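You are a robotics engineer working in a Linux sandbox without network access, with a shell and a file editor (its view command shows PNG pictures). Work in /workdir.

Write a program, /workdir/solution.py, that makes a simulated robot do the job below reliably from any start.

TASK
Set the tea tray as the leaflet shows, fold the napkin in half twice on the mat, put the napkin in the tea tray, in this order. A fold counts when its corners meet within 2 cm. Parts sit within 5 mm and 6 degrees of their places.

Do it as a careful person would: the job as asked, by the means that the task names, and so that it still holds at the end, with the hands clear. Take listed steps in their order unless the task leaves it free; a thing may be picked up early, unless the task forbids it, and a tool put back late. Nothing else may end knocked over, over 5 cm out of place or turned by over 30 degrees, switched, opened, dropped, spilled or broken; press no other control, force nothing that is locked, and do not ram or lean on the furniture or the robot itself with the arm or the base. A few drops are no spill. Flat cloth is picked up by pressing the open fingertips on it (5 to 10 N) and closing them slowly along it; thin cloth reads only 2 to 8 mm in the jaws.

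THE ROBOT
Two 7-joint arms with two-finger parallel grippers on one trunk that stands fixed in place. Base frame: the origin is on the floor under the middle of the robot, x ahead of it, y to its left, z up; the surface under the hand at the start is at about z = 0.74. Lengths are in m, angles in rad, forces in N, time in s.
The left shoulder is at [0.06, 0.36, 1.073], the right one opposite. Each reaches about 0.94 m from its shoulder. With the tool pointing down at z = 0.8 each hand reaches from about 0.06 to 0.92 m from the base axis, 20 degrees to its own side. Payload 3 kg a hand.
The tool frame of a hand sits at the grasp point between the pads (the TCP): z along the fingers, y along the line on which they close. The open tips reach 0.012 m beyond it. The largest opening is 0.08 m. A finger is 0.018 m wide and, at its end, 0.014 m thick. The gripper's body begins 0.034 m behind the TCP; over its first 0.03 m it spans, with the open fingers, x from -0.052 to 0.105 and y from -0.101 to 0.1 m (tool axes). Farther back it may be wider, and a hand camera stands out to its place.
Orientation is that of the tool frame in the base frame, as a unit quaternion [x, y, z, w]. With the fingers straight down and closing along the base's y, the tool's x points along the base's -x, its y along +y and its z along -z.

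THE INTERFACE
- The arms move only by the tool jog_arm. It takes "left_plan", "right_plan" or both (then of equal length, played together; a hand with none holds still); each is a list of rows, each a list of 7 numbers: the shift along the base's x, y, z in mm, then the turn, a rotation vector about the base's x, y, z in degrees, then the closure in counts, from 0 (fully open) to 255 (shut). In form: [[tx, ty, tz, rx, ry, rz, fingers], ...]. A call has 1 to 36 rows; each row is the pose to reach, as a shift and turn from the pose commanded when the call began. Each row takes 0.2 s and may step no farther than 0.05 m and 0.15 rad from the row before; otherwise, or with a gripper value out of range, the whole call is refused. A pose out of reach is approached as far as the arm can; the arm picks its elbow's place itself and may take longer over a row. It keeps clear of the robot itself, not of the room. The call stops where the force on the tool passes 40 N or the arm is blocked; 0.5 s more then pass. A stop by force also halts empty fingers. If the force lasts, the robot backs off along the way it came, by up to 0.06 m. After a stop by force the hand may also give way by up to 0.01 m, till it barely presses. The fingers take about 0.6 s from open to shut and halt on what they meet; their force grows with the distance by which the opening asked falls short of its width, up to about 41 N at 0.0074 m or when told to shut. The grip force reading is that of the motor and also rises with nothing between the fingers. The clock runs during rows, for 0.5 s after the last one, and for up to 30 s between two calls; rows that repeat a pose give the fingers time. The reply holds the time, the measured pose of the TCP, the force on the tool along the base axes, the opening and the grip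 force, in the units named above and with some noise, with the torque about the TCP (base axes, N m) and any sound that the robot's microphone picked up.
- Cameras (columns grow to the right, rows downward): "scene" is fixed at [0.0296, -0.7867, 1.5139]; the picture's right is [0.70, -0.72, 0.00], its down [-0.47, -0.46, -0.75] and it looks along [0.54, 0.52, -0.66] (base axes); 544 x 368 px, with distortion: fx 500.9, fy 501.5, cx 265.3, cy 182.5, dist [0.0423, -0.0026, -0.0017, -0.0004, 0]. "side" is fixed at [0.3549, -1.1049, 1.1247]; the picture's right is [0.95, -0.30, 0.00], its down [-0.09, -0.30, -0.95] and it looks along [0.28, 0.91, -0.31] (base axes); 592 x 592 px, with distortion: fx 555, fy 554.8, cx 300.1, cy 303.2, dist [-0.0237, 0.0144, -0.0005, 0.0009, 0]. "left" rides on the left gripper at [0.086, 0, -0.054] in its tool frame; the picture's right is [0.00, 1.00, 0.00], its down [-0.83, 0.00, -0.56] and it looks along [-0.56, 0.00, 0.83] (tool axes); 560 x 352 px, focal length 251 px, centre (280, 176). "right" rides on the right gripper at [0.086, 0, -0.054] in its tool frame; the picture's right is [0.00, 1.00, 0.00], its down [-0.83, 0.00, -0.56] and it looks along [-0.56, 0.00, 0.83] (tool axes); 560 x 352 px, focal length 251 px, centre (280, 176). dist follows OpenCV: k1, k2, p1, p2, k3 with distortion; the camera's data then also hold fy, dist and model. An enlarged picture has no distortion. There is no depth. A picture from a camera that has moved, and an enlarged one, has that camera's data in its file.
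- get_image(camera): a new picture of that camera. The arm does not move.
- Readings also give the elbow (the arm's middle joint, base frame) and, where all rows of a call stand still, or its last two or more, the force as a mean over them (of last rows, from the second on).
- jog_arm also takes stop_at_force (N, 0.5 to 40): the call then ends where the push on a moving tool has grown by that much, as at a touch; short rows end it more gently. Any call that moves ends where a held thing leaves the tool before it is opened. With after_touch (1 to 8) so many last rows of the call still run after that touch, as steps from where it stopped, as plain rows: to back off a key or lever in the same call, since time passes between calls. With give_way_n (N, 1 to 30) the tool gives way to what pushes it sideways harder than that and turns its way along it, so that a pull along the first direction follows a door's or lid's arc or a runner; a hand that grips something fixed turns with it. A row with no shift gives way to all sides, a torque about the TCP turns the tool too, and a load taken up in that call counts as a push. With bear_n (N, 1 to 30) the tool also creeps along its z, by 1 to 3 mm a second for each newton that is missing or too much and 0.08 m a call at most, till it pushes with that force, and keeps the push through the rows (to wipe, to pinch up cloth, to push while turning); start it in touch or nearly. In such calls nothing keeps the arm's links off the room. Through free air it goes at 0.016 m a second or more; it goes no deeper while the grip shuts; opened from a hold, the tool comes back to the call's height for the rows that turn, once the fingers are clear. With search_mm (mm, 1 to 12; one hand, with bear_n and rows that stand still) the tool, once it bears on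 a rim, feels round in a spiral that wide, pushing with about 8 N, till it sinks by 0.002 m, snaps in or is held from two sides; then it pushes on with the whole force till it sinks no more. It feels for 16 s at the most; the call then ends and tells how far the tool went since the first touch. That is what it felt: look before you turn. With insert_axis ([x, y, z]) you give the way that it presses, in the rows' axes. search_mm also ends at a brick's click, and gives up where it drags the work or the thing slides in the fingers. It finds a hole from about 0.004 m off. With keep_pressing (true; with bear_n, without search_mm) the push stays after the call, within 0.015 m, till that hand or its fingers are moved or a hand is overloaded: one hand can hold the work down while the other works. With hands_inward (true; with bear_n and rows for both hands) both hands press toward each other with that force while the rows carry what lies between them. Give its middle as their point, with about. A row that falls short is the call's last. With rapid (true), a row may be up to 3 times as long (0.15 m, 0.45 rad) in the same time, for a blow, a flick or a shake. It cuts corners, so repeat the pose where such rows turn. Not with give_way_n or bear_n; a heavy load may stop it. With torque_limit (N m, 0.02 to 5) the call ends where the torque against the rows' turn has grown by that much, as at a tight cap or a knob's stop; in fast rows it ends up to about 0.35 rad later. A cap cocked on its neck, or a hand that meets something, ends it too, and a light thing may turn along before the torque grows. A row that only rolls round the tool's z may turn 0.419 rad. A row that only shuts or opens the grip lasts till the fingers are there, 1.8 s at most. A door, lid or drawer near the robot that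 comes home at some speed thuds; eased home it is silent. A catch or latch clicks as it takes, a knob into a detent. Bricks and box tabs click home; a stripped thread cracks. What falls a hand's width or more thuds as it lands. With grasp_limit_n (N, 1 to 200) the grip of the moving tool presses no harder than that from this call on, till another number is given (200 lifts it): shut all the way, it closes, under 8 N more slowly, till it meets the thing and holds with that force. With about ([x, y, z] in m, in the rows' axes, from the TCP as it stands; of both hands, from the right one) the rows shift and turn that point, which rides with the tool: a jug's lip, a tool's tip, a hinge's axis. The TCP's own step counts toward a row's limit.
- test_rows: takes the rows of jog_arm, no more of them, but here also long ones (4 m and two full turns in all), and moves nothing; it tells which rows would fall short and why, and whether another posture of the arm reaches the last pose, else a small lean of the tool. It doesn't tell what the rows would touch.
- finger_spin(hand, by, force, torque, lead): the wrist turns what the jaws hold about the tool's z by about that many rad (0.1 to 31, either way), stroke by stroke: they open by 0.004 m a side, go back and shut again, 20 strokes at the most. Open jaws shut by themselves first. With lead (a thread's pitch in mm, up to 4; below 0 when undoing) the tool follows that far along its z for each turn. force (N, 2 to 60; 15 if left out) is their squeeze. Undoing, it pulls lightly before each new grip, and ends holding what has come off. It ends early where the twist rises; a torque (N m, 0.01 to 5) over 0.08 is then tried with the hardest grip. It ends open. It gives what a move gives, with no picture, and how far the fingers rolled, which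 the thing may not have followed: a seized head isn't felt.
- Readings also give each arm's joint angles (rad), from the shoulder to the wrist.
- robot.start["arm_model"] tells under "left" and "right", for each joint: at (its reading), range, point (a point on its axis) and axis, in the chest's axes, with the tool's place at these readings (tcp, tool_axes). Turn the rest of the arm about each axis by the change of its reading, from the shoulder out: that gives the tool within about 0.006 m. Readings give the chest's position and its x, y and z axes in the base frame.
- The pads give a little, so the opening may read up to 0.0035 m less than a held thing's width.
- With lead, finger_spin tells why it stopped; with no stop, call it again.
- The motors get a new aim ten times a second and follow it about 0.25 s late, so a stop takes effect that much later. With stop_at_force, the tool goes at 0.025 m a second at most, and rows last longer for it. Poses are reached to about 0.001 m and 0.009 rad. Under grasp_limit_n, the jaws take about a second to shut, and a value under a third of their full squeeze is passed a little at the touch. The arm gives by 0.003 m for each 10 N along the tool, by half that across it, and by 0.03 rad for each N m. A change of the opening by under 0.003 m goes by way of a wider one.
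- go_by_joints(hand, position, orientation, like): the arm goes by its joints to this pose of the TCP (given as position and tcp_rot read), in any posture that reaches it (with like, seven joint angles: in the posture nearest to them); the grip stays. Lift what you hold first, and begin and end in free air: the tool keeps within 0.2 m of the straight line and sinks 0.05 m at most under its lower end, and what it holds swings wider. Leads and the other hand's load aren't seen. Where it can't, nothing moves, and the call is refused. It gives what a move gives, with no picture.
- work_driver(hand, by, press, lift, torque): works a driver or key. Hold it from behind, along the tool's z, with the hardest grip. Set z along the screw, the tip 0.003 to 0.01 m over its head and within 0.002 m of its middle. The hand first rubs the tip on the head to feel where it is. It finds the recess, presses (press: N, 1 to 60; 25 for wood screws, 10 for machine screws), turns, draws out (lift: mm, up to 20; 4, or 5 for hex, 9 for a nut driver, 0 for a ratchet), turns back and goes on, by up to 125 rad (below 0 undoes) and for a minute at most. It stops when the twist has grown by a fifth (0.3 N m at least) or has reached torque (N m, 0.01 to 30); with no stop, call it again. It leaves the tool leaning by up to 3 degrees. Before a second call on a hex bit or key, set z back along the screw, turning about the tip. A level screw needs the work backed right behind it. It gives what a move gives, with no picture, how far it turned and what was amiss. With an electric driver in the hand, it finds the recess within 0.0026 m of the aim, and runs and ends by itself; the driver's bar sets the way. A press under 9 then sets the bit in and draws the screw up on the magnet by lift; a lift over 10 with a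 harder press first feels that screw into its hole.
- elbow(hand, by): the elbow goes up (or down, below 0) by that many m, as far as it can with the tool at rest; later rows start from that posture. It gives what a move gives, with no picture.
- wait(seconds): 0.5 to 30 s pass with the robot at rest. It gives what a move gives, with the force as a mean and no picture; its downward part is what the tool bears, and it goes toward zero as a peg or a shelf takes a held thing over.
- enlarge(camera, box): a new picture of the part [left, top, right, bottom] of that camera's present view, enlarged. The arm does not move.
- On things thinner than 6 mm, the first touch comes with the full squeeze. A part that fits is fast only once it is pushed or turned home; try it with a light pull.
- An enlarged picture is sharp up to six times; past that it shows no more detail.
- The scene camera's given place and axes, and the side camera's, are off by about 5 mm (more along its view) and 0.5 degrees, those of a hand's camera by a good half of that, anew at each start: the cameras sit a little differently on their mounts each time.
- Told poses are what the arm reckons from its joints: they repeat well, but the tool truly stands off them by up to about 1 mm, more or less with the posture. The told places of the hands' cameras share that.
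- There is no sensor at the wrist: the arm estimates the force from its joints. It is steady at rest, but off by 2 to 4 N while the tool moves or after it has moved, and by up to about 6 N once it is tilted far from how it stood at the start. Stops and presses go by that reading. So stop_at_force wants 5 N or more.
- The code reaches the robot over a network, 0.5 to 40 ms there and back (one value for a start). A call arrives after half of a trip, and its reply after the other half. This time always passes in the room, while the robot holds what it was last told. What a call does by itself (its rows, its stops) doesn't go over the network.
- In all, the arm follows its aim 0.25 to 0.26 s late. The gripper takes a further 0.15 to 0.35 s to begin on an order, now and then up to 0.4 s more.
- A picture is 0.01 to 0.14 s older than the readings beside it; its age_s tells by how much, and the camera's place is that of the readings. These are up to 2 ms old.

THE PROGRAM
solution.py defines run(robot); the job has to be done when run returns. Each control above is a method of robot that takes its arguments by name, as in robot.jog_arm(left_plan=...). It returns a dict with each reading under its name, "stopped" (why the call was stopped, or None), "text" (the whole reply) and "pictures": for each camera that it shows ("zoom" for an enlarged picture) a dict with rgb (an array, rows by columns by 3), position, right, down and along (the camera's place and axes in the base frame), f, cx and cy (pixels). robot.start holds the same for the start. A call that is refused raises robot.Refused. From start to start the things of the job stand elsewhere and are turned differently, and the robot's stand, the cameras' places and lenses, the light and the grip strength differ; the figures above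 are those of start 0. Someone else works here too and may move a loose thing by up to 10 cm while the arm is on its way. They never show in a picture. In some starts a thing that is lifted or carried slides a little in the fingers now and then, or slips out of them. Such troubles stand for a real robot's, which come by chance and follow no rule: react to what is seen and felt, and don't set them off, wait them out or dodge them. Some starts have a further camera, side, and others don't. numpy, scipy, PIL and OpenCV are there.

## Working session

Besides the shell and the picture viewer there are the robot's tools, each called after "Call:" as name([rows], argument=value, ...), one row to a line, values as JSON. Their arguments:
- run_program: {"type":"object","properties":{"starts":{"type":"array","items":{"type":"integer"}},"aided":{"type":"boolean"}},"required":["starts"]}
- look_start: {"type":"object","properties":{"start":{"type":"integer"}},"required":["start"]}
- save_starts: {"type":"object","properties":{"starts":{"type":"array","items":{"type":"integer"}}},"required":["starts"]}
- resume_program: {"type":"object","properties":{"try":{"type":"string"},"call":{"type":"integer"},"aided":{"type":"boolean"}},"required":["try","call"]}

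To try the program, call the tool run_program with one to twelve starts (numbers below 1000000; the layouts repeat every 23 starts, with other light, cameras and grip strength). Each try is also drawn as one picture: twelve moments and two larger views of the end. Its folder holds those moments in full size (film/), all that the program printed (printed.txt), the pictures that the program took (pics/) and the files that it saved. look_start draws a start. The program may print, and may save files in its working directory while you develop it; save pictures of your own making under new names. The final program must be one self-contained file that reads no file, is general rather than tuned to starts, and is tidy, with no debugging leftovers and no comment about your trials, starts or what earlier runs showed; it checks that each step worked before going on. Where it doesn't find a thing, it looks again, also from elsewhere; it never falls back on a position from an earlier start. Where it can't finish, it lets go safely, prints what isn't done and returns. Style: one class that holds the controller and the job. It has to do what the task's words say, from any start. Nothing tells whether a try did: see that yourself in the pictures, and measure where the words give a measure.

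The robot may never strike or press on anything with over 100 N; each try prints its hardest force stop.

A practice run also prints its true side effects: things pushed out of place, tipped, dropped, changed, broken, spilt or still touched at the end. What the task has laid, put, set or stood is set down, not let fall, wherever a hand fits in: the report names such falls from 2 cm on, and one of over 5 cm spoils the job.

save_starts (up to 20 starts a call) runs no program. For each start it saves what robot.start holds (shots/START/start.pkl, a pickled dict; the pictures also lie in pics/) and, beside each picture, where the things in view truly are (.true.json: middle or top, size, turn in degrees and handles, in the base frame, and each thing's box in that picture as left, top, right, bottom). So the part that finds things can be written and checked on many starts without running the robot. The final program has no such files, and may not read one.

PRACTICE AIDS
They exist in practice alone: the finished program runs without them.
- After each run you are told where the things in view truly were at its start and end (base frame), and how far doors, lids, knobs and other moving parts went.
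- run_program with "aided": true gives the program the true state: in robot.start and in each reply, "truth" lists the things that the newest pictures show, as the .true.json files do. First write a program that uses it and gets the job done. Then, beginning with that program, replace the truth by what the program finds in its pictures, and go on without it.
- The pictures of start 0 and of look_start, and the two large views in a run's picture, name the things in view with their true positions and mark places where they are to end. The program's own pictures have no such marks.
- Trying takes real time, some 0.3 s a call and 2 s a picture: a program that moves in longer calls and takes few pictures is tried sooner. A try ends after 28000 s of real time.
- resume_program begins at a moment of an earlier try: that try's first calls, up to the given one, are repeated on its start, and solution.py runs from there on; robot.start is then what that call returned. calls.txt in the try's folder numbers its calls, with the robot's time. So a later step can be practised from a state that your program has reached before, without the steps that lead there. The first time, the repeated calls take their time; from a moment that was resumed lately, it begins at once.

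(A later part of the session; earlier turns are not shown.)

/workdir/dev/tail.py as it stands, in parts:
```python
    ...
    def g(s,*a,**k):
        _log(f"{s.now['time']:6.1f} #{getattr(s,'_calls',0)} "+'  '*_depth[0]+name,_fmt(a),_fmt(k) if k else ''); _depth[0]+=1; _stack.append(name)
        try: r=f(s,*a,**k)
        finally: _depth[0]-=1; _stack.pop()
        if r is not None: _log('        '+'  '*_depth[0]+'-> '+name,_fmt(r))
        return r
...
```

```bash
cd /workdir; cat > dev/lg2.sh <<'EOF'
#!/bin/bash
r=$1; shift
for s in "$@"; do echo "== $s"; awk '/ halve |RESUMED/{p=1} p' /workdir/runs/${r}_start$s/log.txt | awk '/ lay \[first/{f=1} /PLAN first|NOPLAN first/{f=0} !(f&&/PLAN second/)' | grep -E 'LOOK|READ|PLAN|FOLD|stopped in|leant|-> pinch F|offset None|Error|NOTE|DONE| (recentre|halve|stow|reopen|shed) \[|-> stroke' | grep -v 'left the tool' | sed -E 's/; the commanded.*//; s/  +/ /g; s/[lr]\[[^]]*\] F\[[^]]*\] //g; s/ mid.*//; s/ open [0-9.]+//; s/ g[0-9.]+//g; s/#[0-9]+ //; s/LOOK (p[0-9]+) area ([0-9.]+) ([^[]*).*/\1 \2 (\3)/; s/FOLD dists \[([0-9]+), ([0-9]+), [0-9]+, [0-9]+, [0-9]+, ([0-9]+)\]/d\1,\2,\3/; s/, /,/g; s/PLAN (\w+) cost ([-0-9.]+).*/\1:\2/; s/^ *[0-9.]+ +(recentre|halve|stow|reopen|shed) .*/ \1/; s/ ?w0\.[0-9]+//g; s/ \)/)/; s/([ (])0\./\1./g; s/true \[\[\],/T[/; s/stopped in row [0-9]+ //; s/ ?-> stroke False/x/; s/ ?-> stroke True/ S/; s/\. \((l|r)[a-z]+ hand\): the force.*/F\1/; s/.*(Error\(.*)/\1/; s/ if s.now.*//' | awk '/^ *[0-9.]+ p[0-9]/{printf "\n%s",$0;next} {printf "%s",$0}' | sed -E 's/ \([.0-9 ]+\)( d[0-9,]+( z\S+)? READ)/\1/; s/^ *([0-9]+)\.[0-9] /\1 /; s/\.40/-/g' | cut -c1-200; echo; done
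EOF
chmod +x dev/lg2.sh; dev/lg2.sh 100 46 49 54 56 65
```

```text
== 46
 halve
241 p46 .25 (.92 - - -) d75,81,144 rope:-0.24
285 p48 .42 (- .65 .87 .58) d67,128,436 triangle:0.00
340 p51 .48 (- .78 - -) d88,223,414 sheet:0.84
377 p54 .45 (- .94 - -) d68,237,374 rope:-0.26
408 p56 .29 (- - - -) d58,80,266 rope:1.31
452 p58 .53 (- - .99 -) d91,129,430 triangle:0.00
487 p61 .46 (- - .72 .85) d40,248,433 sheet:0.68
550 p64 .79 (.84 .64 .70 -) d252,257,400 S
568 p66 .95 (.79 .96 .94 -) d285,286,430xx S
581 p67 .98 (- .95 .94 .61) d265,297,432x S
595 p69 .94 (.94 .97 .88 -) d292,303,473 S
609 p70 1.02 (.94 .97 .97 -) d306,313,459 S
622 p71 1.01 (.91 .90 .97 -) d302,312,459xx S
634 p72 1.00 (.92 .95 .86 .60) d299,315,460 S
647 p73 .96 (.91 .89 .97 -) d301,311,443xx S
659 p74 .95 (.93 .94 .79 -) d290,309,443 square:0.85
733 p77 .92 (- .97 .90 .86) d276,292,432xxx recentrex S
752 p79 1.01 (.79 .97 .95 .87) d310,318,457 first:0.38
844 p82 .52 d4,33,336 READ [[-33,0],[-35,0],[2,0]] w [-69,4] [0.99 .96] true [[[-35,0],[-14,-26]],[[1,1],[-2,4]]] reopen
846 p83 .52 d4,33,336 READ [[-33,-1],[-35,0],[2,0]] w [-68,3] [0.99 .96] true [[[-35,0],[-14,-26]],[[2,1],[-1,4]]] S
863 p85 .61 (- .97 .87 .93) d60,81,338 sheet:0.96 Fl halve
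923 p88 .79 (.77 .98 - .82) d195,274,395 S
936 p89 .73 (.82 .98 - .81) d237,269,443 S
950 p90 .76 (.94 .84 - .67) d242,273,411 square:0.42
988 p93 .76 (.78 .93 .83 .82) d247,266,405 S
1006 p94 .80 (.80 .93 .77 -) d259,271,414 S
1020 p95 .83 (.92 .98 .65 -) d276,287,441xx S
1033 p96 1.01 (.96 .97 .84 -) d301,306,459 S
1046 p97 1.02 (.97 .98 .86 -) d304,311,453xx S
1061 p98 1.01 (.97 .97 .84 .57) d300,309,453 S
1076 p99 .97 (.94 .94 .88 -) d301,309,442xx S
1089 p100 .98 (.96 .94 .81 -) d293,302,443xx S
1101 p101 .97 (.96 .94 .67 -) d292,307,442 square:0.72
1150 p105 .31 (- .69 .85 -) d87,106,259 NOPLAN sheet 1 rope:0.09
1190 p107 .36 (- .88 .67 -) d51,191,435 sheet:1.22
1231 p110 .59 (- - - .53) d57,178,314 sheet:2.23Error('cap')Error('cap')

== 49
 halve
211 p40 .24 (- .97 - -) d76,102,155 rope:-0.45
249 p42 - (- .68 - -) d49,133,428 sheet:1.34
292 p45 .63 (.86 - .76 .68) d111,199,311 sheet:1.94 -> pinch False
381 p48 .67 (- .58 - .66) d102,206,317 square:5.25 Fl
423 p51 .74 (.79 - .61 .88) d231,258,426xxx recentrex S
436 p52 .79 (- - - .88) d247,251,420 S
448 p53 .77 (- .61 .93 .79) d259,274,431xxx recentre Fl S
463 p54 .87 (- .61 .91 .83) d287,300,458xxxxxx S
480 p56 1.00 (.69 .92 .91 .90) d319,329,465x Fl S
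492 p57 .99 (.69 .92 .97 .83) d312,331,468 Fl S
508 p58 1.00 (.86 .95 .97 .94) d326,331,474 first:0.51
559 p61 .51 d23,39,347 READ [[0,15],[-7,-16],[-25,-31]] w [-1,-51] [0.98 .86] true [[[10,16],[1,-6]],[[12,-31],[-24,-16]]] reopen
560 p62 .51 d23,39,347 READ [[0,16],[-13,-15],[-27,-31]] w [0,-61] [0.98 .99] true [[[9,15],[1,-7]],[[8,-30],[-29,-14]]] S
576 p63 .61 (.83 .79 .89 .93) d44,90,350 sheet:0.88 . the left forearm leant on something,up to 20 N / (left hand): the arm was blocked halve
640 p66 .51 (- .95 .93 .60) d111,176,374 rope:-0.23
678 p68 .43 (- .66 - .89) d119,131,432 sheet:0.97
717 p71 - (- .98 - -) d39,182,310 rope:-0.14 . the left forearm leant on something,up to 33 N / (left hand): the arm was blocked (forearm on something outside) rope:-0.16 . the left forearm leant on s
767 p73 .26 (- - .66 .89) d38,66,155 rope:0.03
811 p75 .38 (.60 .94 - .74) d90,113,316 sheet:0.91 . the left forearm leant on something,up to 42 N / (left hand): the arm was blocked (forearm on something outside)
849 p78 .31 (- .67 .61 -) d71,122,328 rope:0.57
880 p80 .41 (- - - .81) d74,178,458 sheet:1.08
938 p83 .68 (- .96 - .60) d109,237,352 square:2.99
987 p86 .67 (- .94 - -) d78,238,368 square:1.84 Fl
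1035 p89 .78 (.97 .81 - .75) d271,277,407x S
1055 p91 .90 (.97 .97 - .88) d270,280,425 S
1069 p92 .86 (.86 .97 .56 .89) d266,277,438xx S
1084 p94 .97 (.95 .97 - -) d307,309,457 S
1097 p95 1.00 (.98 .97 .94 .68) d317,318,456xx S
1112 p96 .99 (.98 .97 .85 .69) d311,313,455xxx recentre S
1136 p97 .98 (.95 .90 .95 .96) d323,324,466 first:0.47
1175 p100 .47 d31,39,320 READ none reopen
1176 p101 .47 d31,39,320 READ [[-11,-2],[-1,-1],[1,2]] w [-45,-3] [0.58 .98] true [[[-12,-11],[20,-13]],[[3,1],[43,-1]]] Fl S
1192 p103 .54 (.97 - - .77) d40,73,325 sheet:0.77 halve
1239 p106 .83 (- .64 - .66) d254,260,408 SError('cap')Error('cap')

== 54
 halve
199 p30 .28 (- - .98 -) d58,88,151 rope:-0.46
243 p32 .44 (- .86 - -) d49,166,430 triangle:0.00
280 p35 .46 (.76 .54 .96 .76) d6,304,442 sheet:0.50
326 p38 .82 (.95 - .72 -) d259,280,408 S
341 p39 .92 (.98 .89 .92 -) d289,300,433 S
355 p40 .97 (.94 .90 .85 .68) d316,317,476xx S
370 p42 1.02 (.96 .93 .84 -) d315,316,468 S
384 p43 1.01 (.97 .94 .89 .65) d315,317,459xx S
401 p45 .96 (.95 .92 .63 .65) d272,309,452xx S
419 p46 .93 (.76 .96 .53 -) d274,310,450 S
435 p47 1.00 (.95 .95 - .65) d306,316,454 S
449 p49 .93 (.86 .94 .57 .66) d301,318,468 NOPLAN square 4 sheet:0.75
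510 p52 .94 (.98 .61 .94 -) d300,309,452 S
524 p53 1.00 (.98 .88 .96 .65) d315,315,457 S
536 p55 1.00 (.97 .85 .81 .64) d308,311,457 S
554 p56 1.01 (.98 .95 .87 .65) d316,318,477 S
569 p57 .99 (.98 .92 .88 .65) d314,317,456xx S
584 p59 .99 (.97 .87 - .64) d300,308,453x S
600 p60 .98 (.98 .85 - -) d314,314,476x S
616 p61 .98 (.98 .93 .84 .65) d311,313,451xx S
631 p63 .95 (.98 .88 - .64) d280,306,450 square:0.59
684 p66 .96 (.84 .91 .85 -) d288,303,446 S
698 p67 .98 (.91 .90 .85 .60) d309,317,456 S
712 p68 .96 (.91 .94 - .89) d302,324,475x S
729 p69 .95 (.97 .96 - .91) d326,329,477 S
746 p70 .95 (.86 .95 .74 .78) d316,326,476 first:1.22
814 p73 .50 d25,42,334 READ [[-15,36],[0,32],[1,-5]] w [-35,-7] [0.94 .98] true [[[-16,15],[25,17]],[[0,3],[21,-11]]] S
830 p74 .53 d38,73,346 READ [[-2,19],[1,19],[2,-1]] w [-10,31] [0.98 .96] true [[[-5,-14],[29,4]],[[2,2]]] S
845 p75 .55 d52,103,361 READ [[-1,19],[0,19],[2,0]] w [-15,60] [0.99 .97] true [[[-9,-31],[28,6]],[[1,3]]] reopen
847 p76 .56 d52,103,361 READ [[0,18],[0,17],[2,-1]] w [-15,60] [0.98 .97] true [[[-9,-31],[28,6]],[[2,3]]]x S S
876 p78 .67 (.58 .82 - .83) d50,220,378 square:3.65 halve
919 p81 .64 (.98 .57 - -) d34,225,353 sheet:0.83
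958 p84 .85 (.70 .87 .68 -) d228,289,414 S
972 p85 .84 (.83 .97 - -) d228,269,414 S
989 p86 .94 (.96 .88 .90 .70) d271,290,458x S
1005 p87 .94 (.88 .92 - .92) d286,307,446 S
1018 p88 .95 (.87 .90 .88 .91) d317,320,478 first:1.18
1069 p91 .53 d28,106,325 READ [[-12,17],[0,18],[0,1]] w [-9,60] [0.87 .98] true [[[-13,14],[0,-11]],[[-3,1]]] reopen
1071 p92 .52 d28,106,325 READ [[-12,15],[0,16],[1,1]] w [-10,60] [0.74 .98] true [[[-12,13],[1,-12]],[[-2,0]]] S
1087 p93 .60 (- .91 .55 .96) d69,180,325 sheet:1.36 -> pinch False halve
1161 p96 .55 (.56 .91 .64 -) d79,186,325 sheet:1.00
1201 p99 .61 (.80 .57 .78 -) d24,173,338 sheet:1.57
1242 p102 .97 (.98 .81 .84 .68) d290,307,464 SError('cap')Error('cap')

== 56
 halve
195 p32 .29 (- - - .99) d72,118,256 NOPLAN sheet 2 rope:0.12
234 p34 .47 (- .67 .96 -) d61,172,387 sheet:1.05 Fr
295 p37 .29 (- - - -) d54,60,161 rope:1.46
332 p39 .33 (- - .53 -) d24,47,308 rope:1.33
378 p41 .27 (- - - -) d26,131,240 rope:1.32
411 p43 .27 (- - - -) d48,121,260 rope:1.33
445 p45 .28 (- - .79 .78) d31,137,217 rope:0.26
477 p47 .38 (- - .77 -) d19,50,279 rope:0.43
509 p49 .37 (- .73 .72 -) d28,63,245 sheet:5.45
566 p52 .27 (- - - .79) d52,106,222 rope:0.33
602 p54 .30 (- .54 - -) d86,111,309 rope:0.57
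673 p56 .39 (- - .59 .61) d34,159,311 rope:1.34
714 p58 .39 (- - .97 .76) d41,103,318 rope:-0.30
755 p60 .44 (- .83 .77 -) d33,122,421 triangle:0.00
824 p63 .46 (.73 .73 .69 .55) d17,275,423 sheet:1.36 Fr
862 p66 .43 (- .95 - -) d16,274,398x sheet:0.38 Fr
899 p69 .41 (.59 .80 - -) d31,257,395x sheet:0.98
939 p72 - (.61 .74 - -) d32,256,395 S
952 p73 .44 (- .79 - -) d41,274,362 rope:0.37
986 p75 .39 (- - - -) d24,160,448 triangle:0.01
1031 p78 .49 (- .56 - -) d29,281,453 sheet:1.18
1095 p81 .65 (.55 - .88 .75) d239,241,408 sheet:1.25
1140 p84 .84 (- - .89 .92) d249,277,446x S
1156 p86 .83 (.56 .59 .93 .92) d239,272,422 S
1171 p87 .90 (.58 .67 .96 .95) d261,291,470x S
1186 p89 .96 (.65 .90 .90 .94) d296,309,467 S
1201 p90 .97 (- .92 .92 .95) d309,311,460x S
1214 p91 .96 (- .80 .92 .93) d303,306,448xxx recentrex S
1228 p92 1.00 (- .91 .98 .96) d315,318,456 S
1242 p93 .99 (- .90 .95 .93) d310,311,457x SError('cap')Error('cap')

== 65
 halve
258 p42 .30 (.96 - - -) d78,104,230 sheet:0.96
302 p45 .77 (.91 .80 - -) d154,261,397xxx recentrex S
315 p46 .77 (.90 .76 - .72) d190,262,432xxxx S
328 p47 .87 (.97 .85 - .89) d216,271,441 square:0.93
387 p50 .86 (.82 .88 - .73) d242,269,428 S
402 p51 .87 (- .85 .61 .88) d261,285,411 S
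422 p52 .84 (- .70 .77 .79) d283,288,449 S
440 p54 1.00 (.90 .58 .89 .92) d316,327,464 S
456 p56 1.00 (.84 .81 .88 .96) d324,328,479xxx recentrex S
475 p58 1.03 (.96 .85 .93 .69) d330,333,472xx S
488 p60 1.00 (.96 .81 .88 .96) d328,329,478 first:1.01
559 p63 .53 d23,26,341 READ [[-26,0],[-22,-3],[-21,-3]] w [-32,-35] [0.94 .99] true [[[5,2],[-20,-7]],[[2,0],[-21,-4]]] S
571 p64 .52 d10,22,339 READ [[-10,-1],[-16,-4],[-19,-4]] w [-18,-36] [0.99 .98] true [[[-1,-1],[-9,-7]],[[1,2],[-21,-3]]] S
585 p65 .52 d8,10,338 READ [[-9,-1],[-12,-5],[-7,-4]] w [-19,-15] [0.99 .98] true [[[0,0],[-8,-7]],[[-2,2],[-9,-3]]] second:0-
650 p68 .27 d9,14,25 z[6,1,1,10] READ [[1,27],[1,13],[0,-14]] w [4,22] [0.94 .99] est46 T[[[1,-1],[22,-15],[5,-17],[16,-9]]] drag:0.68
678 p70 .27 d13,14,31 z[7,3,1,13] READ [[-5,24],[-3,3],[1,-22]] w [2,14] [0.99 .98] est48 T[[[-1,3],[15,-24],[1,-22],[10,-5]]] drag:2.08
703 p72 .25 d13,14,36 z[6,4,1,15] READ [[-29,20],[-27,-8],[-19,-28]] w [-31,1] [0.83 .98] est52 T[[[0,2],[-4,-34],[-16,-29],[-7,-10]]] drag:5.16 . the left upper arm leant on something,up to 31 N . th
735 p74 .26 d12,14,35 z[6,4,1,15] READ [[-18,10],[-23,-18],[-18,-28]] w [-6,-9] [0.75 .98] est42 T[[[0,1],[-2,-34],[-16,-30],[-7,-10]]] S
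753 p75 .25 d4,14,24 z[10,4,2,13] READ [[-11,31],[-10,16],[-5,-16]] w [-24,12] [0.96 .99] est50 T[[[2,3],[10,-19],[-3,-16],[1,-1]]] drag:1.11
779 p77 .26 d4,14,24 z[9,4,2,13] READ [[-5,0],[-5,-16],[-5,-16]] w [-7,10] [0.96 .99] est22 T[[[1,3],[10,-20],[-4,-16],[-1,-1]]] reopen
781 p78 .25 d4,14,24 z[9,4,2,13] READ [[-6,-1],[-3,-16],[-4,-15]] w [0,10] [0.93 .99] est20 T[[[2,3],[11,-20],[-3,-16],[0,-1]]] S
800 p80 .30 (.82 .59 .63 .92) d20,39,110 NOPLAN sheet 1 rope:0.16 halve
839 p82 .35 (.66 - - -) d51,166,429 triangle:0.01
871 p85 .52 (- - .56 .61) d35,256,451 sheet:1.42
916 p88 .83 (.67 - - .96) d285,288,426 S
932 p89 .95 (.94 - .63 .96) d300,314,461 S
947 p90 .98 (.95 .80 .70 .95) d317,327,475 S
966 p91 1.02 (.92 .88 .74 .97) d322,329,472xxx S
981 p92 1.02 (.95 .88 .73 .96) d322,330,471xxxx S
999 p94 1.02 (.96 .91 .72 .95) d320,331,471xxxxxx S
1016 p95 1.03 (.95 .87 .91 .95) d330,333,471 first:1.04
1056 p98 .52 d24,35,350 READ [[-28,0],[-19,-15],[-15,-15]] w [-43,-45] [0.91 .98] true [[[8,2],[-23,-15]],[[5,-1],[-12,-19]]] S
1072 p99 .51 d7,17,339 READ [[-15,-1],[-13,-5],[-4,-4]] w [-47,-13] [0.99 .98] true [[[1,-2],[-15,-6]],[[1,1],[-5,-3]]] reopen
1073 p100 .51 d7,17,339 READ [[-15,-1],[-13,-4],[-4,-3]] w [-49,-13] [0.99 .98] true [[[1,-2],[-15,-7]],[[1,1],[-5,-3]]]x Sx
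1089 p102 .49 (.91 .64 .67 .97) d7,55,335 rope:-0.50 halve
1123 p104 .39 (.96 - - -) d96,153,468 NOPLAN sheet 1 triangle:0.04
1158 p107 .39 (- - .58 -) d67,247,442 sheet:1.42
1227 p110 .64 (- - .57 .80) d244,260,405 sheet:2.69Error('cap')Error('cap')
```

```bash
cd /workdir; wc -l src/*; cat src/1_head.py src/2_motion.py
```

```text
   157 src/1_head.py
   246 src/2_motion.py
   127 src/3_see.py
   284 src/4_survey.py
   239 src/5_tins.py
   190 src/6_cloth_see.py
   211 src/7_cloth.py
   209 src/7_fold.py
   282 src/8_run.py
  1945 total
"""Sets the tea tray, folds the napkin in half twice on the mat and lays it in the tray.

A pose is [x, y, z, yaw, lean x, lean y, opening] in metres, degrees and millimetres. The yaw points
away from the hand's camera, the fingers close across it, and the lean is the way they point.
Colours are log ratios (red/green, blue/green, brightness) measured against the table's wood.
"""
import contextlib
import itertools

import cv2
import numpy as np
from scipy import ndimage, optimize, signal
from scipy.spatial.transform import Rotation

HANDS = ("left", "right")
SIDE = {"left": 1, "right": -1}
OTHER = {"left": "right", "right": "left"}
UP = np.array([0.0, 0.0, 1.0])
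FELL_SHORT = "the arm fell short"

SHOULDER = {hand: np.array([0.06, 0.36 * SIDE[hand], 1.073]) for hand in HANDS}
UPPER_ARM, FOREARM, TOOL_LENGTH, WRIST_OFFSET = 0.3266, 0.3928, 0.207, 0.088
CAMERA_PLACE = np.array([0.086, 0.0, -0.054])
CAMERA_AXES = np.array([[0, 1, 0], [-0.826, 0, -0.563], [-0.563, 0, 0.826]]).T
# Balls (x, y, z, radius) in tool axes that stand for one shut finger and for the rest of the hand.
FINGER_BALLS = np.array([[0, 0.007, 0.003, 0.010], [0, 0.014, -0.010, 0.012],
                         [0, 0.024, -0.022, 0.015], [0, 0.038, -0.038, 0.018]])
HAND_BALLS = np.array([[0, y, -0.066, 0.032] for y in (-0.07, -0.035, 0, 0.035, 0.07)]
                      + [[-0.03, 0, -0.056, 0.022], [0.082, 0, -0.059, 0.025], [0.05, 0, -0.075, 0.03],
                         [0, 0, -0.13, 0.06], [0, 0, -0.19, 0.055], [0, 0, -0.245, 0.05]])
FINGERS = 2 * len(FINGER_BALLS)

TABLE_Z, MAT_Z, TRAY_FLOOR_Z, POCKET_RIM_Z, TRAY_RIM_Z = 0.740, 0.743, 0.746, 0.760, 0.762
LEAFLET_TOP_Z, LEAFLET_DEPTH, LEAFLET_SLOPE = 1.005, 0.195, np.radians(29)
MAT_HALF, TRAY_HALF = np.array([0.185, 0.25]), np.array([0.15, 0.14])
COMPARTMENT, COMPARTMENT_HALF = np.array([-0.038, 0.0]), np.array([0.105, 0.133])
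NAPKIN, PLAID, CLOTH_Z, CELL = 0.33, 0.033, 0.745, 0.0015
MAT_COLOUR, PAPER_COLOUR = np.array([-0.28, 0.38]), np.array([-0.12, 0.22])
# The parts in the leaflet's order: radius, height and the pocket's place in the tray.
PARTS = {"tea caddy": (0.0275, 0.073, (0.107, 0.0986)),
         "sugar tin": (0.0255, 0.055, (0.107, 0.0335)),
         "milk powder tin": (0.0235, 0.051, (0.107, -0.0304)),
         "enamel cup": (0.0295, 0.062, (0.107, -0.0968))}
PART_COLOURS = dict(zip(PARTS, np.array([[-0.9, -0.1], [0.08, -1.4], [-0.12, 0.22], [1.1, 0.05]])))

# The ways to lift the napkin and lay it down, each in a frame whose x is the way that it is drawn.
# holds: y and yaw of the hands; way: their x and height; covers: the cloth's x range and half width;
# then: the next way, with its grips (x, y, yaw); depths: how far inside the edge the fingertips bear;
# sweep: the fingers close across the edge, toward the inner one; layers: how many each hand has to take.
PINCH_Z, TILTS = 0.758, (0, 11, 22, -12, -24, -32)
LAY = dict(opening=44, sweep=False, tilts=(TILTS, TILTS), flips=(0, 180), exact=True, press=False, leave=0.0, speed=0.08,
           force=7, layers=(1, 1), thick=0.0045, widen=-0.001, depths=None)
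ROUGH = dict(LAY, opening=46, exact=False, speed=0.15, thick=0.02, widen=1.0)
LAYS = {
    "rope": dict(ROUGH, holds=((0, 180),), way=((-0.43, 1.19), (-0.34, 1.08), (-0.04, 0.79), (0, 0.77)),
                 covers=(-0.43, 0.03, 0.07), then=("triangle", (0, 0, 180), (-0.39, 0, 0))),
    "triangle": dict(ROUGH, holds=((0.185, -90), (-0.185, 90)), way=((-0.27, 1.01), (-0.2, 0.94), (0, 0.77)),
                     covers=(-0.22, 0.01, 0.21), then=("sheet", (-0.19, 0, 0), (0, 0.185, -90))),
    "sheet": dict(ROUGH, holds=((0.125, -135), (-0.125, 135)), way=((-0.345, 1.08), (-0.29, 1.03), (-0.24, 0.99), (0, 0.77)),
                  press=True, covers=(-0.29, 0.03, 0.165), then=("first", (-0.13, 0.143, -90), (-0.13, -0.143, 90))),
    "square": dict(ROUGH, holds=((0.138, -90), (-0.138, 90)), way=((-0.35, 1.08), (-0.3, 1.03), (-0.25, 0.99), (0, 0.77)),
                   press=True, opening=40, widen=0.006, covers=(-0.3, 0.025, 0.165), speed=0.12,
                   then=("first", (-0.14, 0.143, -90), (-0.14, -0.143, 90))),
    "first": dict(LAY, holds=((0.142, -90), (-0.142, 90)), way=((-0.215, 0.95), (-0.19, 0.915), (-0.115, 0.86), (0, 0.765)),
                  widen=0.003, covers=(-0.16, 0.01, 0.165), then=("second", (0, 0, 180), (-0.153, 0, 0))),
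    "second": dict(LAY, holds=((0.079, -90), (-0.079, 90)), way=((-0.22, 0.93), (-0.17, 0.89), (-0.045, 0.785), (0, 0.77)),
                   covers=(-0.16, 0.01, 0.085), then=("drag", (-0.024, 0.056, 135)), leave=0.012, speed=0.07, flips=(0,),
                   tilts=((12, 4, -4, -12, 20), (16, 21, 11, 8)), depths=(0.008, 0.0045), layers=(1, 2), thick=0.006),
    "drag": dict(LAY, holds=((0, 90),), covers=(-0.15, 0, 0.06), opening=50, sweep=True, force=11, leave=0.036, speed=0.07, thick=0.008),
}
LEAST_WIDTH = {1: 0.0008, 2: 0.0024}
# The twice folded napkin is drawn by its closed corner: how far in it is held, the distance from there to the
# point about which it swings, and its outline about the grip.
DRAG_DEPTH, DRAG_PIVOT = 0.038, 0.125
DRAG_OUTLINE = np.array([[x, side * y, 0] for side in (-1, 1)
                         for x, y in ((0.033, 0), (-0.02, 0.058), (-0.079, 0.112), (-0.137, 0.058), (-0.195, 0))])


def vec(*values):
    return np.array(values, float)


def length(v):
    return np.linalg.norm(v, axis=-1)


def normed(v):
    return v / np.maximum(length(v), 1e-9)[..., None]


def unit(degrees):
    return np.stack([np.cos(np.radians(degrees)), np.sin(np.radians(degrees))], -1)


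def heading(v):
    return np.degrees(np.arctan2(v[..., 1], v[..., 0]))


def wrap(value, centre=0.0, period=360.0):
    return (value - centre + period / 2) % period - period / 2 + centre


def axes(degrees):
    """Rows: the direction at that angle and the one a quarter turn to its left."""
    return np.array([unit(degrees), unit(degrees + 90)])


def at_height(xy, z):
    xy = np.asarray(xy, float)
    return np.concatenate([xy[..., :2], np.broadcast_to(z, xy.shape[:-1])[..., None]], -1)


def pose(xy, z, yaw=0.0, lean=(0.0, 0.0), opening=80.0):
    """One pose, or an array of them where the arguments are arrays."""
    xy, lean = np.asarray(xy, float), np.asarray(lean, float)
    return np.stack(np.broadcast_arrays(xy[..., 0], xy[..., 1], z, yaw, lean[..., 0], lean[..., 1], opening), -1)


def shifted(poses, xy=(0.0, 0.0), z=0.0, opening=None):
    if opening is None:
        return poses + pose(xy, z, opening=0.0)
    return poses * (np.arange(7) < 6) + pose(xy, z, opening=opening)


def placed(frames, local):
    """Places (x, y, yaw) that are given in the frames (x, y, yaw), in the base frame."""
    frames, local = np.asarray(frames, float), np.asarray(local, float)
    xy = frames[..., :2] + local[..., :1] * unit(frames[..., 2]) + local[..., 1:2] * unit(frames[..., 2] + 90)
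    return at_height(xy, frames[..., 2] + local[..., 2])


def pick_along(values, index):
    """From the last axis but one of the values, the entries that the index names."""
    return np.take_along_axis(values, index[..., None, None], -2)[..., 0, :]


def grid(*ranges):
    """Every combination of the given values, as one flat array for each of them."""
    return [g.ravel() for g in np.meshgrid(*ranges, indexing="ij")]


class TeaTrayJob:
    """The controller of both arms and their cameras, and the job that they do."""

    def __init__(self, robot):
        self.robot = robot
        self.now = dict(robot.start)
        self.aim = {hand: pose((0, 0), 0) for hand in HANDS}
        self.load = {hand: None for hand in HANDS}
        self.mount = {hand: np.zeros(6) for hand in HANDS}
        self.wood = {}
        self.table = self.mat = self.mat_half = self.leaflet = self.tray = self.wall = self.tray_hand = None
        self.parts, self.best_sites, self.misses = {}, {}, []
        self.napkin = np.zeros((0, 2))
        for hand in HANDS:
            self.aim[hand] = self.measured(hand)

    # ---------------------------------------------------------------- moving

    def call(self, control, **arguments):
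        reply = getattr(self.robot, control)(**arguments)
        self.now.update(reply)
        return reply

    @staticmethod
    def tilt(poses):
        return Rotation.from_rotvec(np.stack([poses[..., 5], -poses[..., 4], 0 * poses[..., 4]], -1), degrees=True)

    def turn(self, poses):
        spin = Rotation.from_rotvec(poses[..., 3, None] * UP, degrees=True)
        return self.tilt(poses) * spin * Rotation.from_quat([0, 1, 0, 0])

    def measured(self, hand):
        x, _, z = Rotation.from_quat(self.now[hand + "_tcp_rot"]).as_matrix().T
        place = self.now[hand + "_position"]
        result = pose(place, place[2], 0, normed(z[:2]) * np.degrees(np.arccos(min(1, -z[2]))), self.aim[hand][6])
        result[3] = wrap(heading(-self.tilt(result).inv().apply(x)), self.aim[hand][3])
        return result

    def width(self, hand):
        return self.now[hand + "_gripper_width"]

    @staticmethod
    def rows(start, ways, speed, spin=36.0):
        """Cuts the ways of the hands into rows of 0.2 s; all hands pass their n-th pose together."""
        keys = {hand: np.array([start[hand], *way]) for hand, way in ways.items()}
        steps = np.diff(list(keys.values()), axis=1)
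        lasts = np.maximum(length(steps[..., :3]) / speed, length(steps[..., 3:6]) / spin).max(0)
        times = np.r_[0, np.cumsum(np.maximum(lasts, 0.1))]
        count = int(np.ceil(times[-1] / 0.2))
        moments = np.arange(1, count + 1) / count * times[-1]
        return {hand: np.array([np.interp(moments, times, column) for column in key.T]).T for hand, key in keys.items()}

    def play(self, rows, **options):
        """Plays rows of poses; returns why they were stopped, or None."""
        count = len(next(iter(rows.values())))
        for first in range(0, count, 36):
            plans = {}
            for hand, poses in rows.items():
                poses = poses[first:first + 36]
                step = poses[0] - self.measured(hand)
                if length(step[:3]) > 0.049 or length(step[3:6]) > 8.4:
                    self.aim.update({hand: self.measured(hand) for hand in rows})
                    return FELL_SHORT
                turns = self.turn(poses) * Rotation.from_quat(self.now[hand + "_tcp_rot"]).inv()
                plans[hand + "_plan"] = np.c_[1000 * (poses[:, :3] - self.now[hand + "_position"]),
                                              turns.as_rotvec(degrees=True),
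                                              np.round(255 * (1 - np.clip(poses[:, 6], 0, 80) / 80))].tolist()
                self.aim[hand] = poses[-1].copy()
            stopped = self.call("jog_arm", **plans, **options)["stopped"]
            for hand in rows:
                actual = self.measured(hand)
                miss = actual - self.aim[hand]
                if stopped or "bear_n" in options or length(miss[:3]) > 0.004 or length(miss[3:6]) > 1.2:
                    self.aim[hand] = actual
                if "bear_n" not in options and (length(miss[:3]) > 0.015 or length(miss[3:6]) > 6):
                    stopped = stopped or FELL_SHORT
            if stopped:
                return stopped
        return None

    def move(self, ways, speed=0.21, **options):
        return self.play(self.rows(self.aim, ways, speed), **options)

    def set_fingers(self, openings, **options):
        self.play({hand: np.array([shifted(self.measured(hand), opening=opening)] * 2)
                   for hand, opening in openings.items()}, **options)

    def touch(self, hand, lowest, force=6.0):
        """Lowers the hand till it meets something; tells whether it did."""
        goal = shifted(self.aim[hand], z=lowest - self.aim[hand][2])
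        return bool(self.move({hand: [goal]}, 0.018, stop_at_force=force))

    def rise(self, hands, by=0.08):
        self.move({hand: [self.within_reach(hand, shifted(self.aim[hand], z=by))] for hand in hands}, 0.12)

    # ---------------------------------------------------------------- keeping clear

    def arm(self, hand, poses):
        """The arm at each of the poses: centres and radii of its balls, and how far its joints are from their ends."""
        shape, poses = poses.shape[:-1], poses.reshape(-1, 7)
        tool = self.turn(poses).as_matrix()
        local = np.tile(np.r_[FINGER_BALLS, FINGER_BALLS, HAND_BALLS], (len(poses), 1, 1))
        local[:, :FINGERS, 1] += np.maximum(poses[:, 6:] / 2000, PARTS[self.load[hand]][0] if self.load[hand] else 0)
        local[:, :FINGERS // 2, 1] *= -1
        centres = poses[:, None, :3] + local[..., :3] @ tool.transpose(0, 2, 1)

        along = tool[:, :, 2]
        flange = poses[:, :3] - TOOL_LENGTH * along
        forearm = normed((flange - SHOULDER[hand]) * [1, 1, 0])
        for _ in range(3):
            outward = normed(forearm - along * (forearm * along).sum(1, keepdims=True))
            wrist = flange - WRIST_OFFSET * outward
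            span = wrist - SHOULDER[hand]
            reach, level = length(span), normed(span * [1, 1, 0])
            opened = np.clip((UPPER_ARM ** 2 + reach ** 2 - FOREARM ** 2) / (2 * UPPER_ARM * reach), -1, 1)
            raised = (np.arcsin(span[:, 2] / reach) + np.arccos(opened))[:, None]
            elbow = SHOULDER[hand] + UPPER_ARM * (level * np.cos(raised) + UP * np.sin(raised))
            slope = np.arctan2((wrist - elbow)[:, 2], ((wrist - elbow) * level).sum(1)) - np.radians(12.1)
            forearm = level * np.cos(slope)[:, None] + UP * np.sin(slope)[:, None]
        across, swing = np.cross(UP, level), np.maximum(0.088, 0.056 - 0.55 * UPPER_ARM * np.cos(raised))
        links = [elbow + share * (wrist - elbow) + side * half * across for side in (-1, 1)
                 for share, half in ((0, swing), (0.33, 0.06), (0.66, 0.035), (1, 0.035))]
        links += [(elbow + SHOULDER[hand]) / 2] + [elbow - 0.02 * UP + side * 0.05 * across for side in (-1, 1)]

        twist = SIDE[hand] * (poses[:, 3] - heading(self.tilt(poses).inv().apply(outward)))
        bend = np.degrees(np.arccos(np.clip((forearm * along).sum(1), -1, 1)))
        inward = np.degrees(slope - np.arctan2(along[:, 2], (along * level).sum(1)))
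        angles = np.minimum.reduce([twist + 203, 113 - twist, bend - 9, inward + 3])
        joints = np.minimum.reduce([0.712 - reach, reach - 0.215, 0.002 * angles])
        radii = np.r_[local[0, :, 3], np.full(len(links), 0.062)]
        return np.concatenate([centres, np.stack(links, 1)], 1).reshape(*shape, -1, 3), radii, joints.reshape(shape)

    @staticmethod
    def outside(*distances):
        """Distance from a body, given the distances beyond its faces, which meet at right angles."""
        distances = np.array(np.broadcast_arrays(*distances))
        return np.sqrt((np.maximum(distances, 0) ** 2).sum(0)) + np.minimum(distances.max(0), 0)

    def room(self, points, skip=()):
        """Distance of the points from the wall, the leaflet, the tray and the parts."""
        gaps = [np.full(points.shape[:-1], 1.0)]
        if self.wall is not None:
            gaps.append(abs(self.wall) - np.sign(self.wall) * points[..., 1])
        if self.leaflet is not None:
            front, side = np.moveaxis((points[..., :2] - self.leaflet[:2]) @ axes(self.leaflet[2]).T, -1, 0)
            face = front * np.cos(LEAFLET_SLOPE) + (points[..., 2] - TABLE_Z) * np.sin(LEAFLET_SLOPE)
            section = np.maximum.reduce([face, -front - LEAFLET_DEPTH, points[..., 2] - LEAFLET_TOP_Z])
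            gaps.append(self.outside(section, abs(side) - self.leaflet[3]) - 0.004)
        if self.tray is not None and "tray" not in skip:
            local = (points[..., :2] - self.tray[:2]) @ axes(self.tray[2]).T
            beyond, hollow = abs(local) - TRAY_HALF, (COMPARTMENT_HALF - abs(local - COMPARTMENT)).min(-1)
            gaps.append(np.maximum(self.outside(beyond[..., 0], beyond[..., 1], points[..., 2] - TRAY_RIM_Z), hollow))
        for name, foot in self.parts.items():
            if name not in skip and name not in self.load.values():
                radius, height, _ = PARTS[name]
                gaps.append(self.outside(length(points[..., :2] - foot[:2]) - radius, points[..., 2] - foot[2] - height))
        return np.min(gaps, 0)

    @staticmethod
    def between(*arms):
        """The least distance between two arms."""
        (a, b), radii = (arm[0].astype(np.float32) for arm in arms), arms[0][1]
        radii = (radii + np.interp(radii, (0.032, 0.05, 0.06, 0.062), (0, 0.015, 0.015, 0.025))).astype(np.float32)
        squares = (a * a).sum(-1)[..., None] + (b * b).sum(-1)[..., None, :] - 2 * a @ np.swapaxes(b, -1, -2)
        return (np.sqrt(np.maximum(squares, 0)) - (radii[:, None] + radii)).min((-1, -2))

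    def slack(self, poses, skip=(), apart=0.0):
        """For poses of one hand or of both, the least room that is left, in metres; below zero they can't be taken."""
        arms = [self.arm(hand, own) for hand, own in poses.items()]
        gaps = [self.between(*arms) - apart] if len(arms) == 2 else []
        for centres, radii, joints in arms:
            floor = (centres[..., FINGERS:, 2] - radii[FINGERS:]).min(-1) - MAT_Z
            gaps += [joints, floor + 0.008, (self.room(centres, skip) - radii).min(-1)]
        return np.min(np.broadcast_arrays(*gaps), 0)

    def within_reach(self, hand, wanted):
        """The pose, moved toward the shoulder or away from it as far as the arm needs."""
        inward = normed(SHOULDER[hand][:2] - wanted[:2])
        steps = np.linspace(-0.12, 0.12, 25)
        options = shifted(wanted, steps[:, None] * inward)
        return options[np.argmax(np.minimum(self.arm(hand, options)[2], 0.008) - 0.1 * abs(steps))]

    def rest(self, hand):
        """Where an idle hand waits; near the wall it is farther ahead, since the drawn-back elbow swings out."""
        ahead = np.interp(self.wall * SIDE[hand], (0.55, 0.64), (0.55, 0.47)) if self.wall * SIDE[hand] > 0 else 0.47
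        return pose((ahead, 0.33 * SIDE[hand]), 1.12, -45 * SIDE[hand], opening=self.aim[hand][6])

    def aside(self, hand, poses):
        """A waiting place that keeps the hand out of the way while the other takes these poses."""
        x, y, z = grid((0, -0.1, 0.1), vec(0, 0.1, 0.2) * SIDE[hand], (0, 0.08))
        options = shifted(self.rest(hand), np.c_[x, y], z)
        room = self.between(self.arm(hand, options[:, None]), self.arm(OTHER[hand], poses)).min(1)
        worth = np.minimum(room, 0.06) + 2 * np.minimum(self.slack({hand: options}), 0.03) - 0.04 * length(np.c_[x, y, z])
        return options[np.argmax(worth)]

    def separate(self):
        """Moves arms that stand in each other's way apart, a step at a time."""
        x, y, z = grid(*[(0, -0.03, 0.03)] * 3)
        for hand in HANDS * 4:
            options = shifted(self.aim[hand], np.c_[x, y], np.maximum(z, min(0.9 - self.aim[hand][2], 0)))
            room = self.between(self.arm(hand, options), self.arm(OTHER[hand], self.aim[OTHER[hand]]))
            if room[0] > 0.03:
                return
            self.move({hand: [options[np.argmax(room + 2 * np.minimum(self.slack({hand: options}), 0.005))]]}, 0.08)

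    def route(self, goals, low):
        """The quickest clear way to the goals that goes sideways no lower than `low`, as stages of ways; or None."""
        def arch(hand, height, by_rest):
            start, goal = self.aim[hand], goals[hand]
            if length(goal[:2] - start[:2]) < 0.015 and abs(goal[3] - start[3]) < 10 and height == low:
                return [start, (start + goal) / 2, goal, goal]
            ends = [self.within_reach(hand, shifted(end, z=height - end[2])) if end[2] < height else end
                    for end in (start, goal)]
            middle = self.rest(hand) if by_rest else self.within_reach(hand, (ends[0] + ends[1]) / 2)
            return [ends[0], middle, ends[1], goal]

        orders = [[list(goals)]] + ([[[hand], [OTHER[hand]]] for hand in HANDS] if len(goals) == 2 else [])
        ends = {hand: np.array([self.aim[hand], goals.get(hand, self.aim[hand])]) for hand in HANDS}
        wanted = min(0.02, self.slack(ends).min() - 0.002)
        options = []
        for by_rest, height, order in itertools.product((False, True), (low, 0.92, 1.0, 1.07, 1.15), orders):
            place, least, count = dict(self.aim), 1.0, 0
            stages = [{hand: arch(hand, max(height, low), by_rest) for hand in group} for group in order]
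            for ways in stages:
                rows = self.rows(place, ways, 0.1, 25)
                least = min(least, self.slack({**place, **rows}).min())
                count += len(next(iter(rows.values())))
                place.update({hand: way[-1] for hand, way in ways.items()})
            options.append((count + 6000 * max(0, wanted - least), least, stages))
            if least >= wanted:
                break
        _, least, stages = min(options, key=lambda option: option[0])
        return stages if least > min(wanted, 0) - 0.006 else None

    def travel(self, goals, speed=0.21, low=0.85):
        """Takes the hands to their goals; an idle hand that is in the way steps aside. Tells whether they got there."""
        for _ in range(3):
            stages = self.route(goals, low)
            stopped = next(filter(None, (self.move(ways, speed) for ways in stages)), None) if stages else FELL_SHORT
            if not stopped:
                for hand in goals:
                    self.untwist(hand)
                return True
            self.separate()
            if "force" in stopped or "blocked" in stopped:
                break
            for hand in set(HANDS) - set(goals):
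                goals = {**goals, hand: self.aside(hand, np.array([self.aim[OTHER[hand]], goals[OTHER[hand]]]))}
        return False

    def untwist(self, hand):
        """Brings the elbow back up where the first and third joints have wound apart; a raised and empty arm goes by its joints."""
        joints, place = vec(*self.now[hand + "_joint angles"]), self.aim[hand]
        if abs(joints[2]) > 0.4 and place[2] > 1.0 and (place[6] > 0 or self.width(hand) < 0.0006):
            like = joints * [0, 1, 0, 1, 0, 1, 1]
            like[0] = -SIDE[hand] * np.radians(heading(place[:3] - TOOL_LENGTH * self.turn(place).apply(UP) - SHOULDER[hand]))
            with contextlib.suppress(self.robot.Refused):
                self.call("go_by_joints", hand=hand, position=self.now[hand + "_position"],
                          orientation=self.now[hand + "_tcp_rot"], like=like.tolist())
        if abs(self.now[hand + "_joint angles"][2]) > 0.8:
            with contextlib.suppress(self.robot.Refused):
                self.call("elbow", hand=hand, by=0.1)
```

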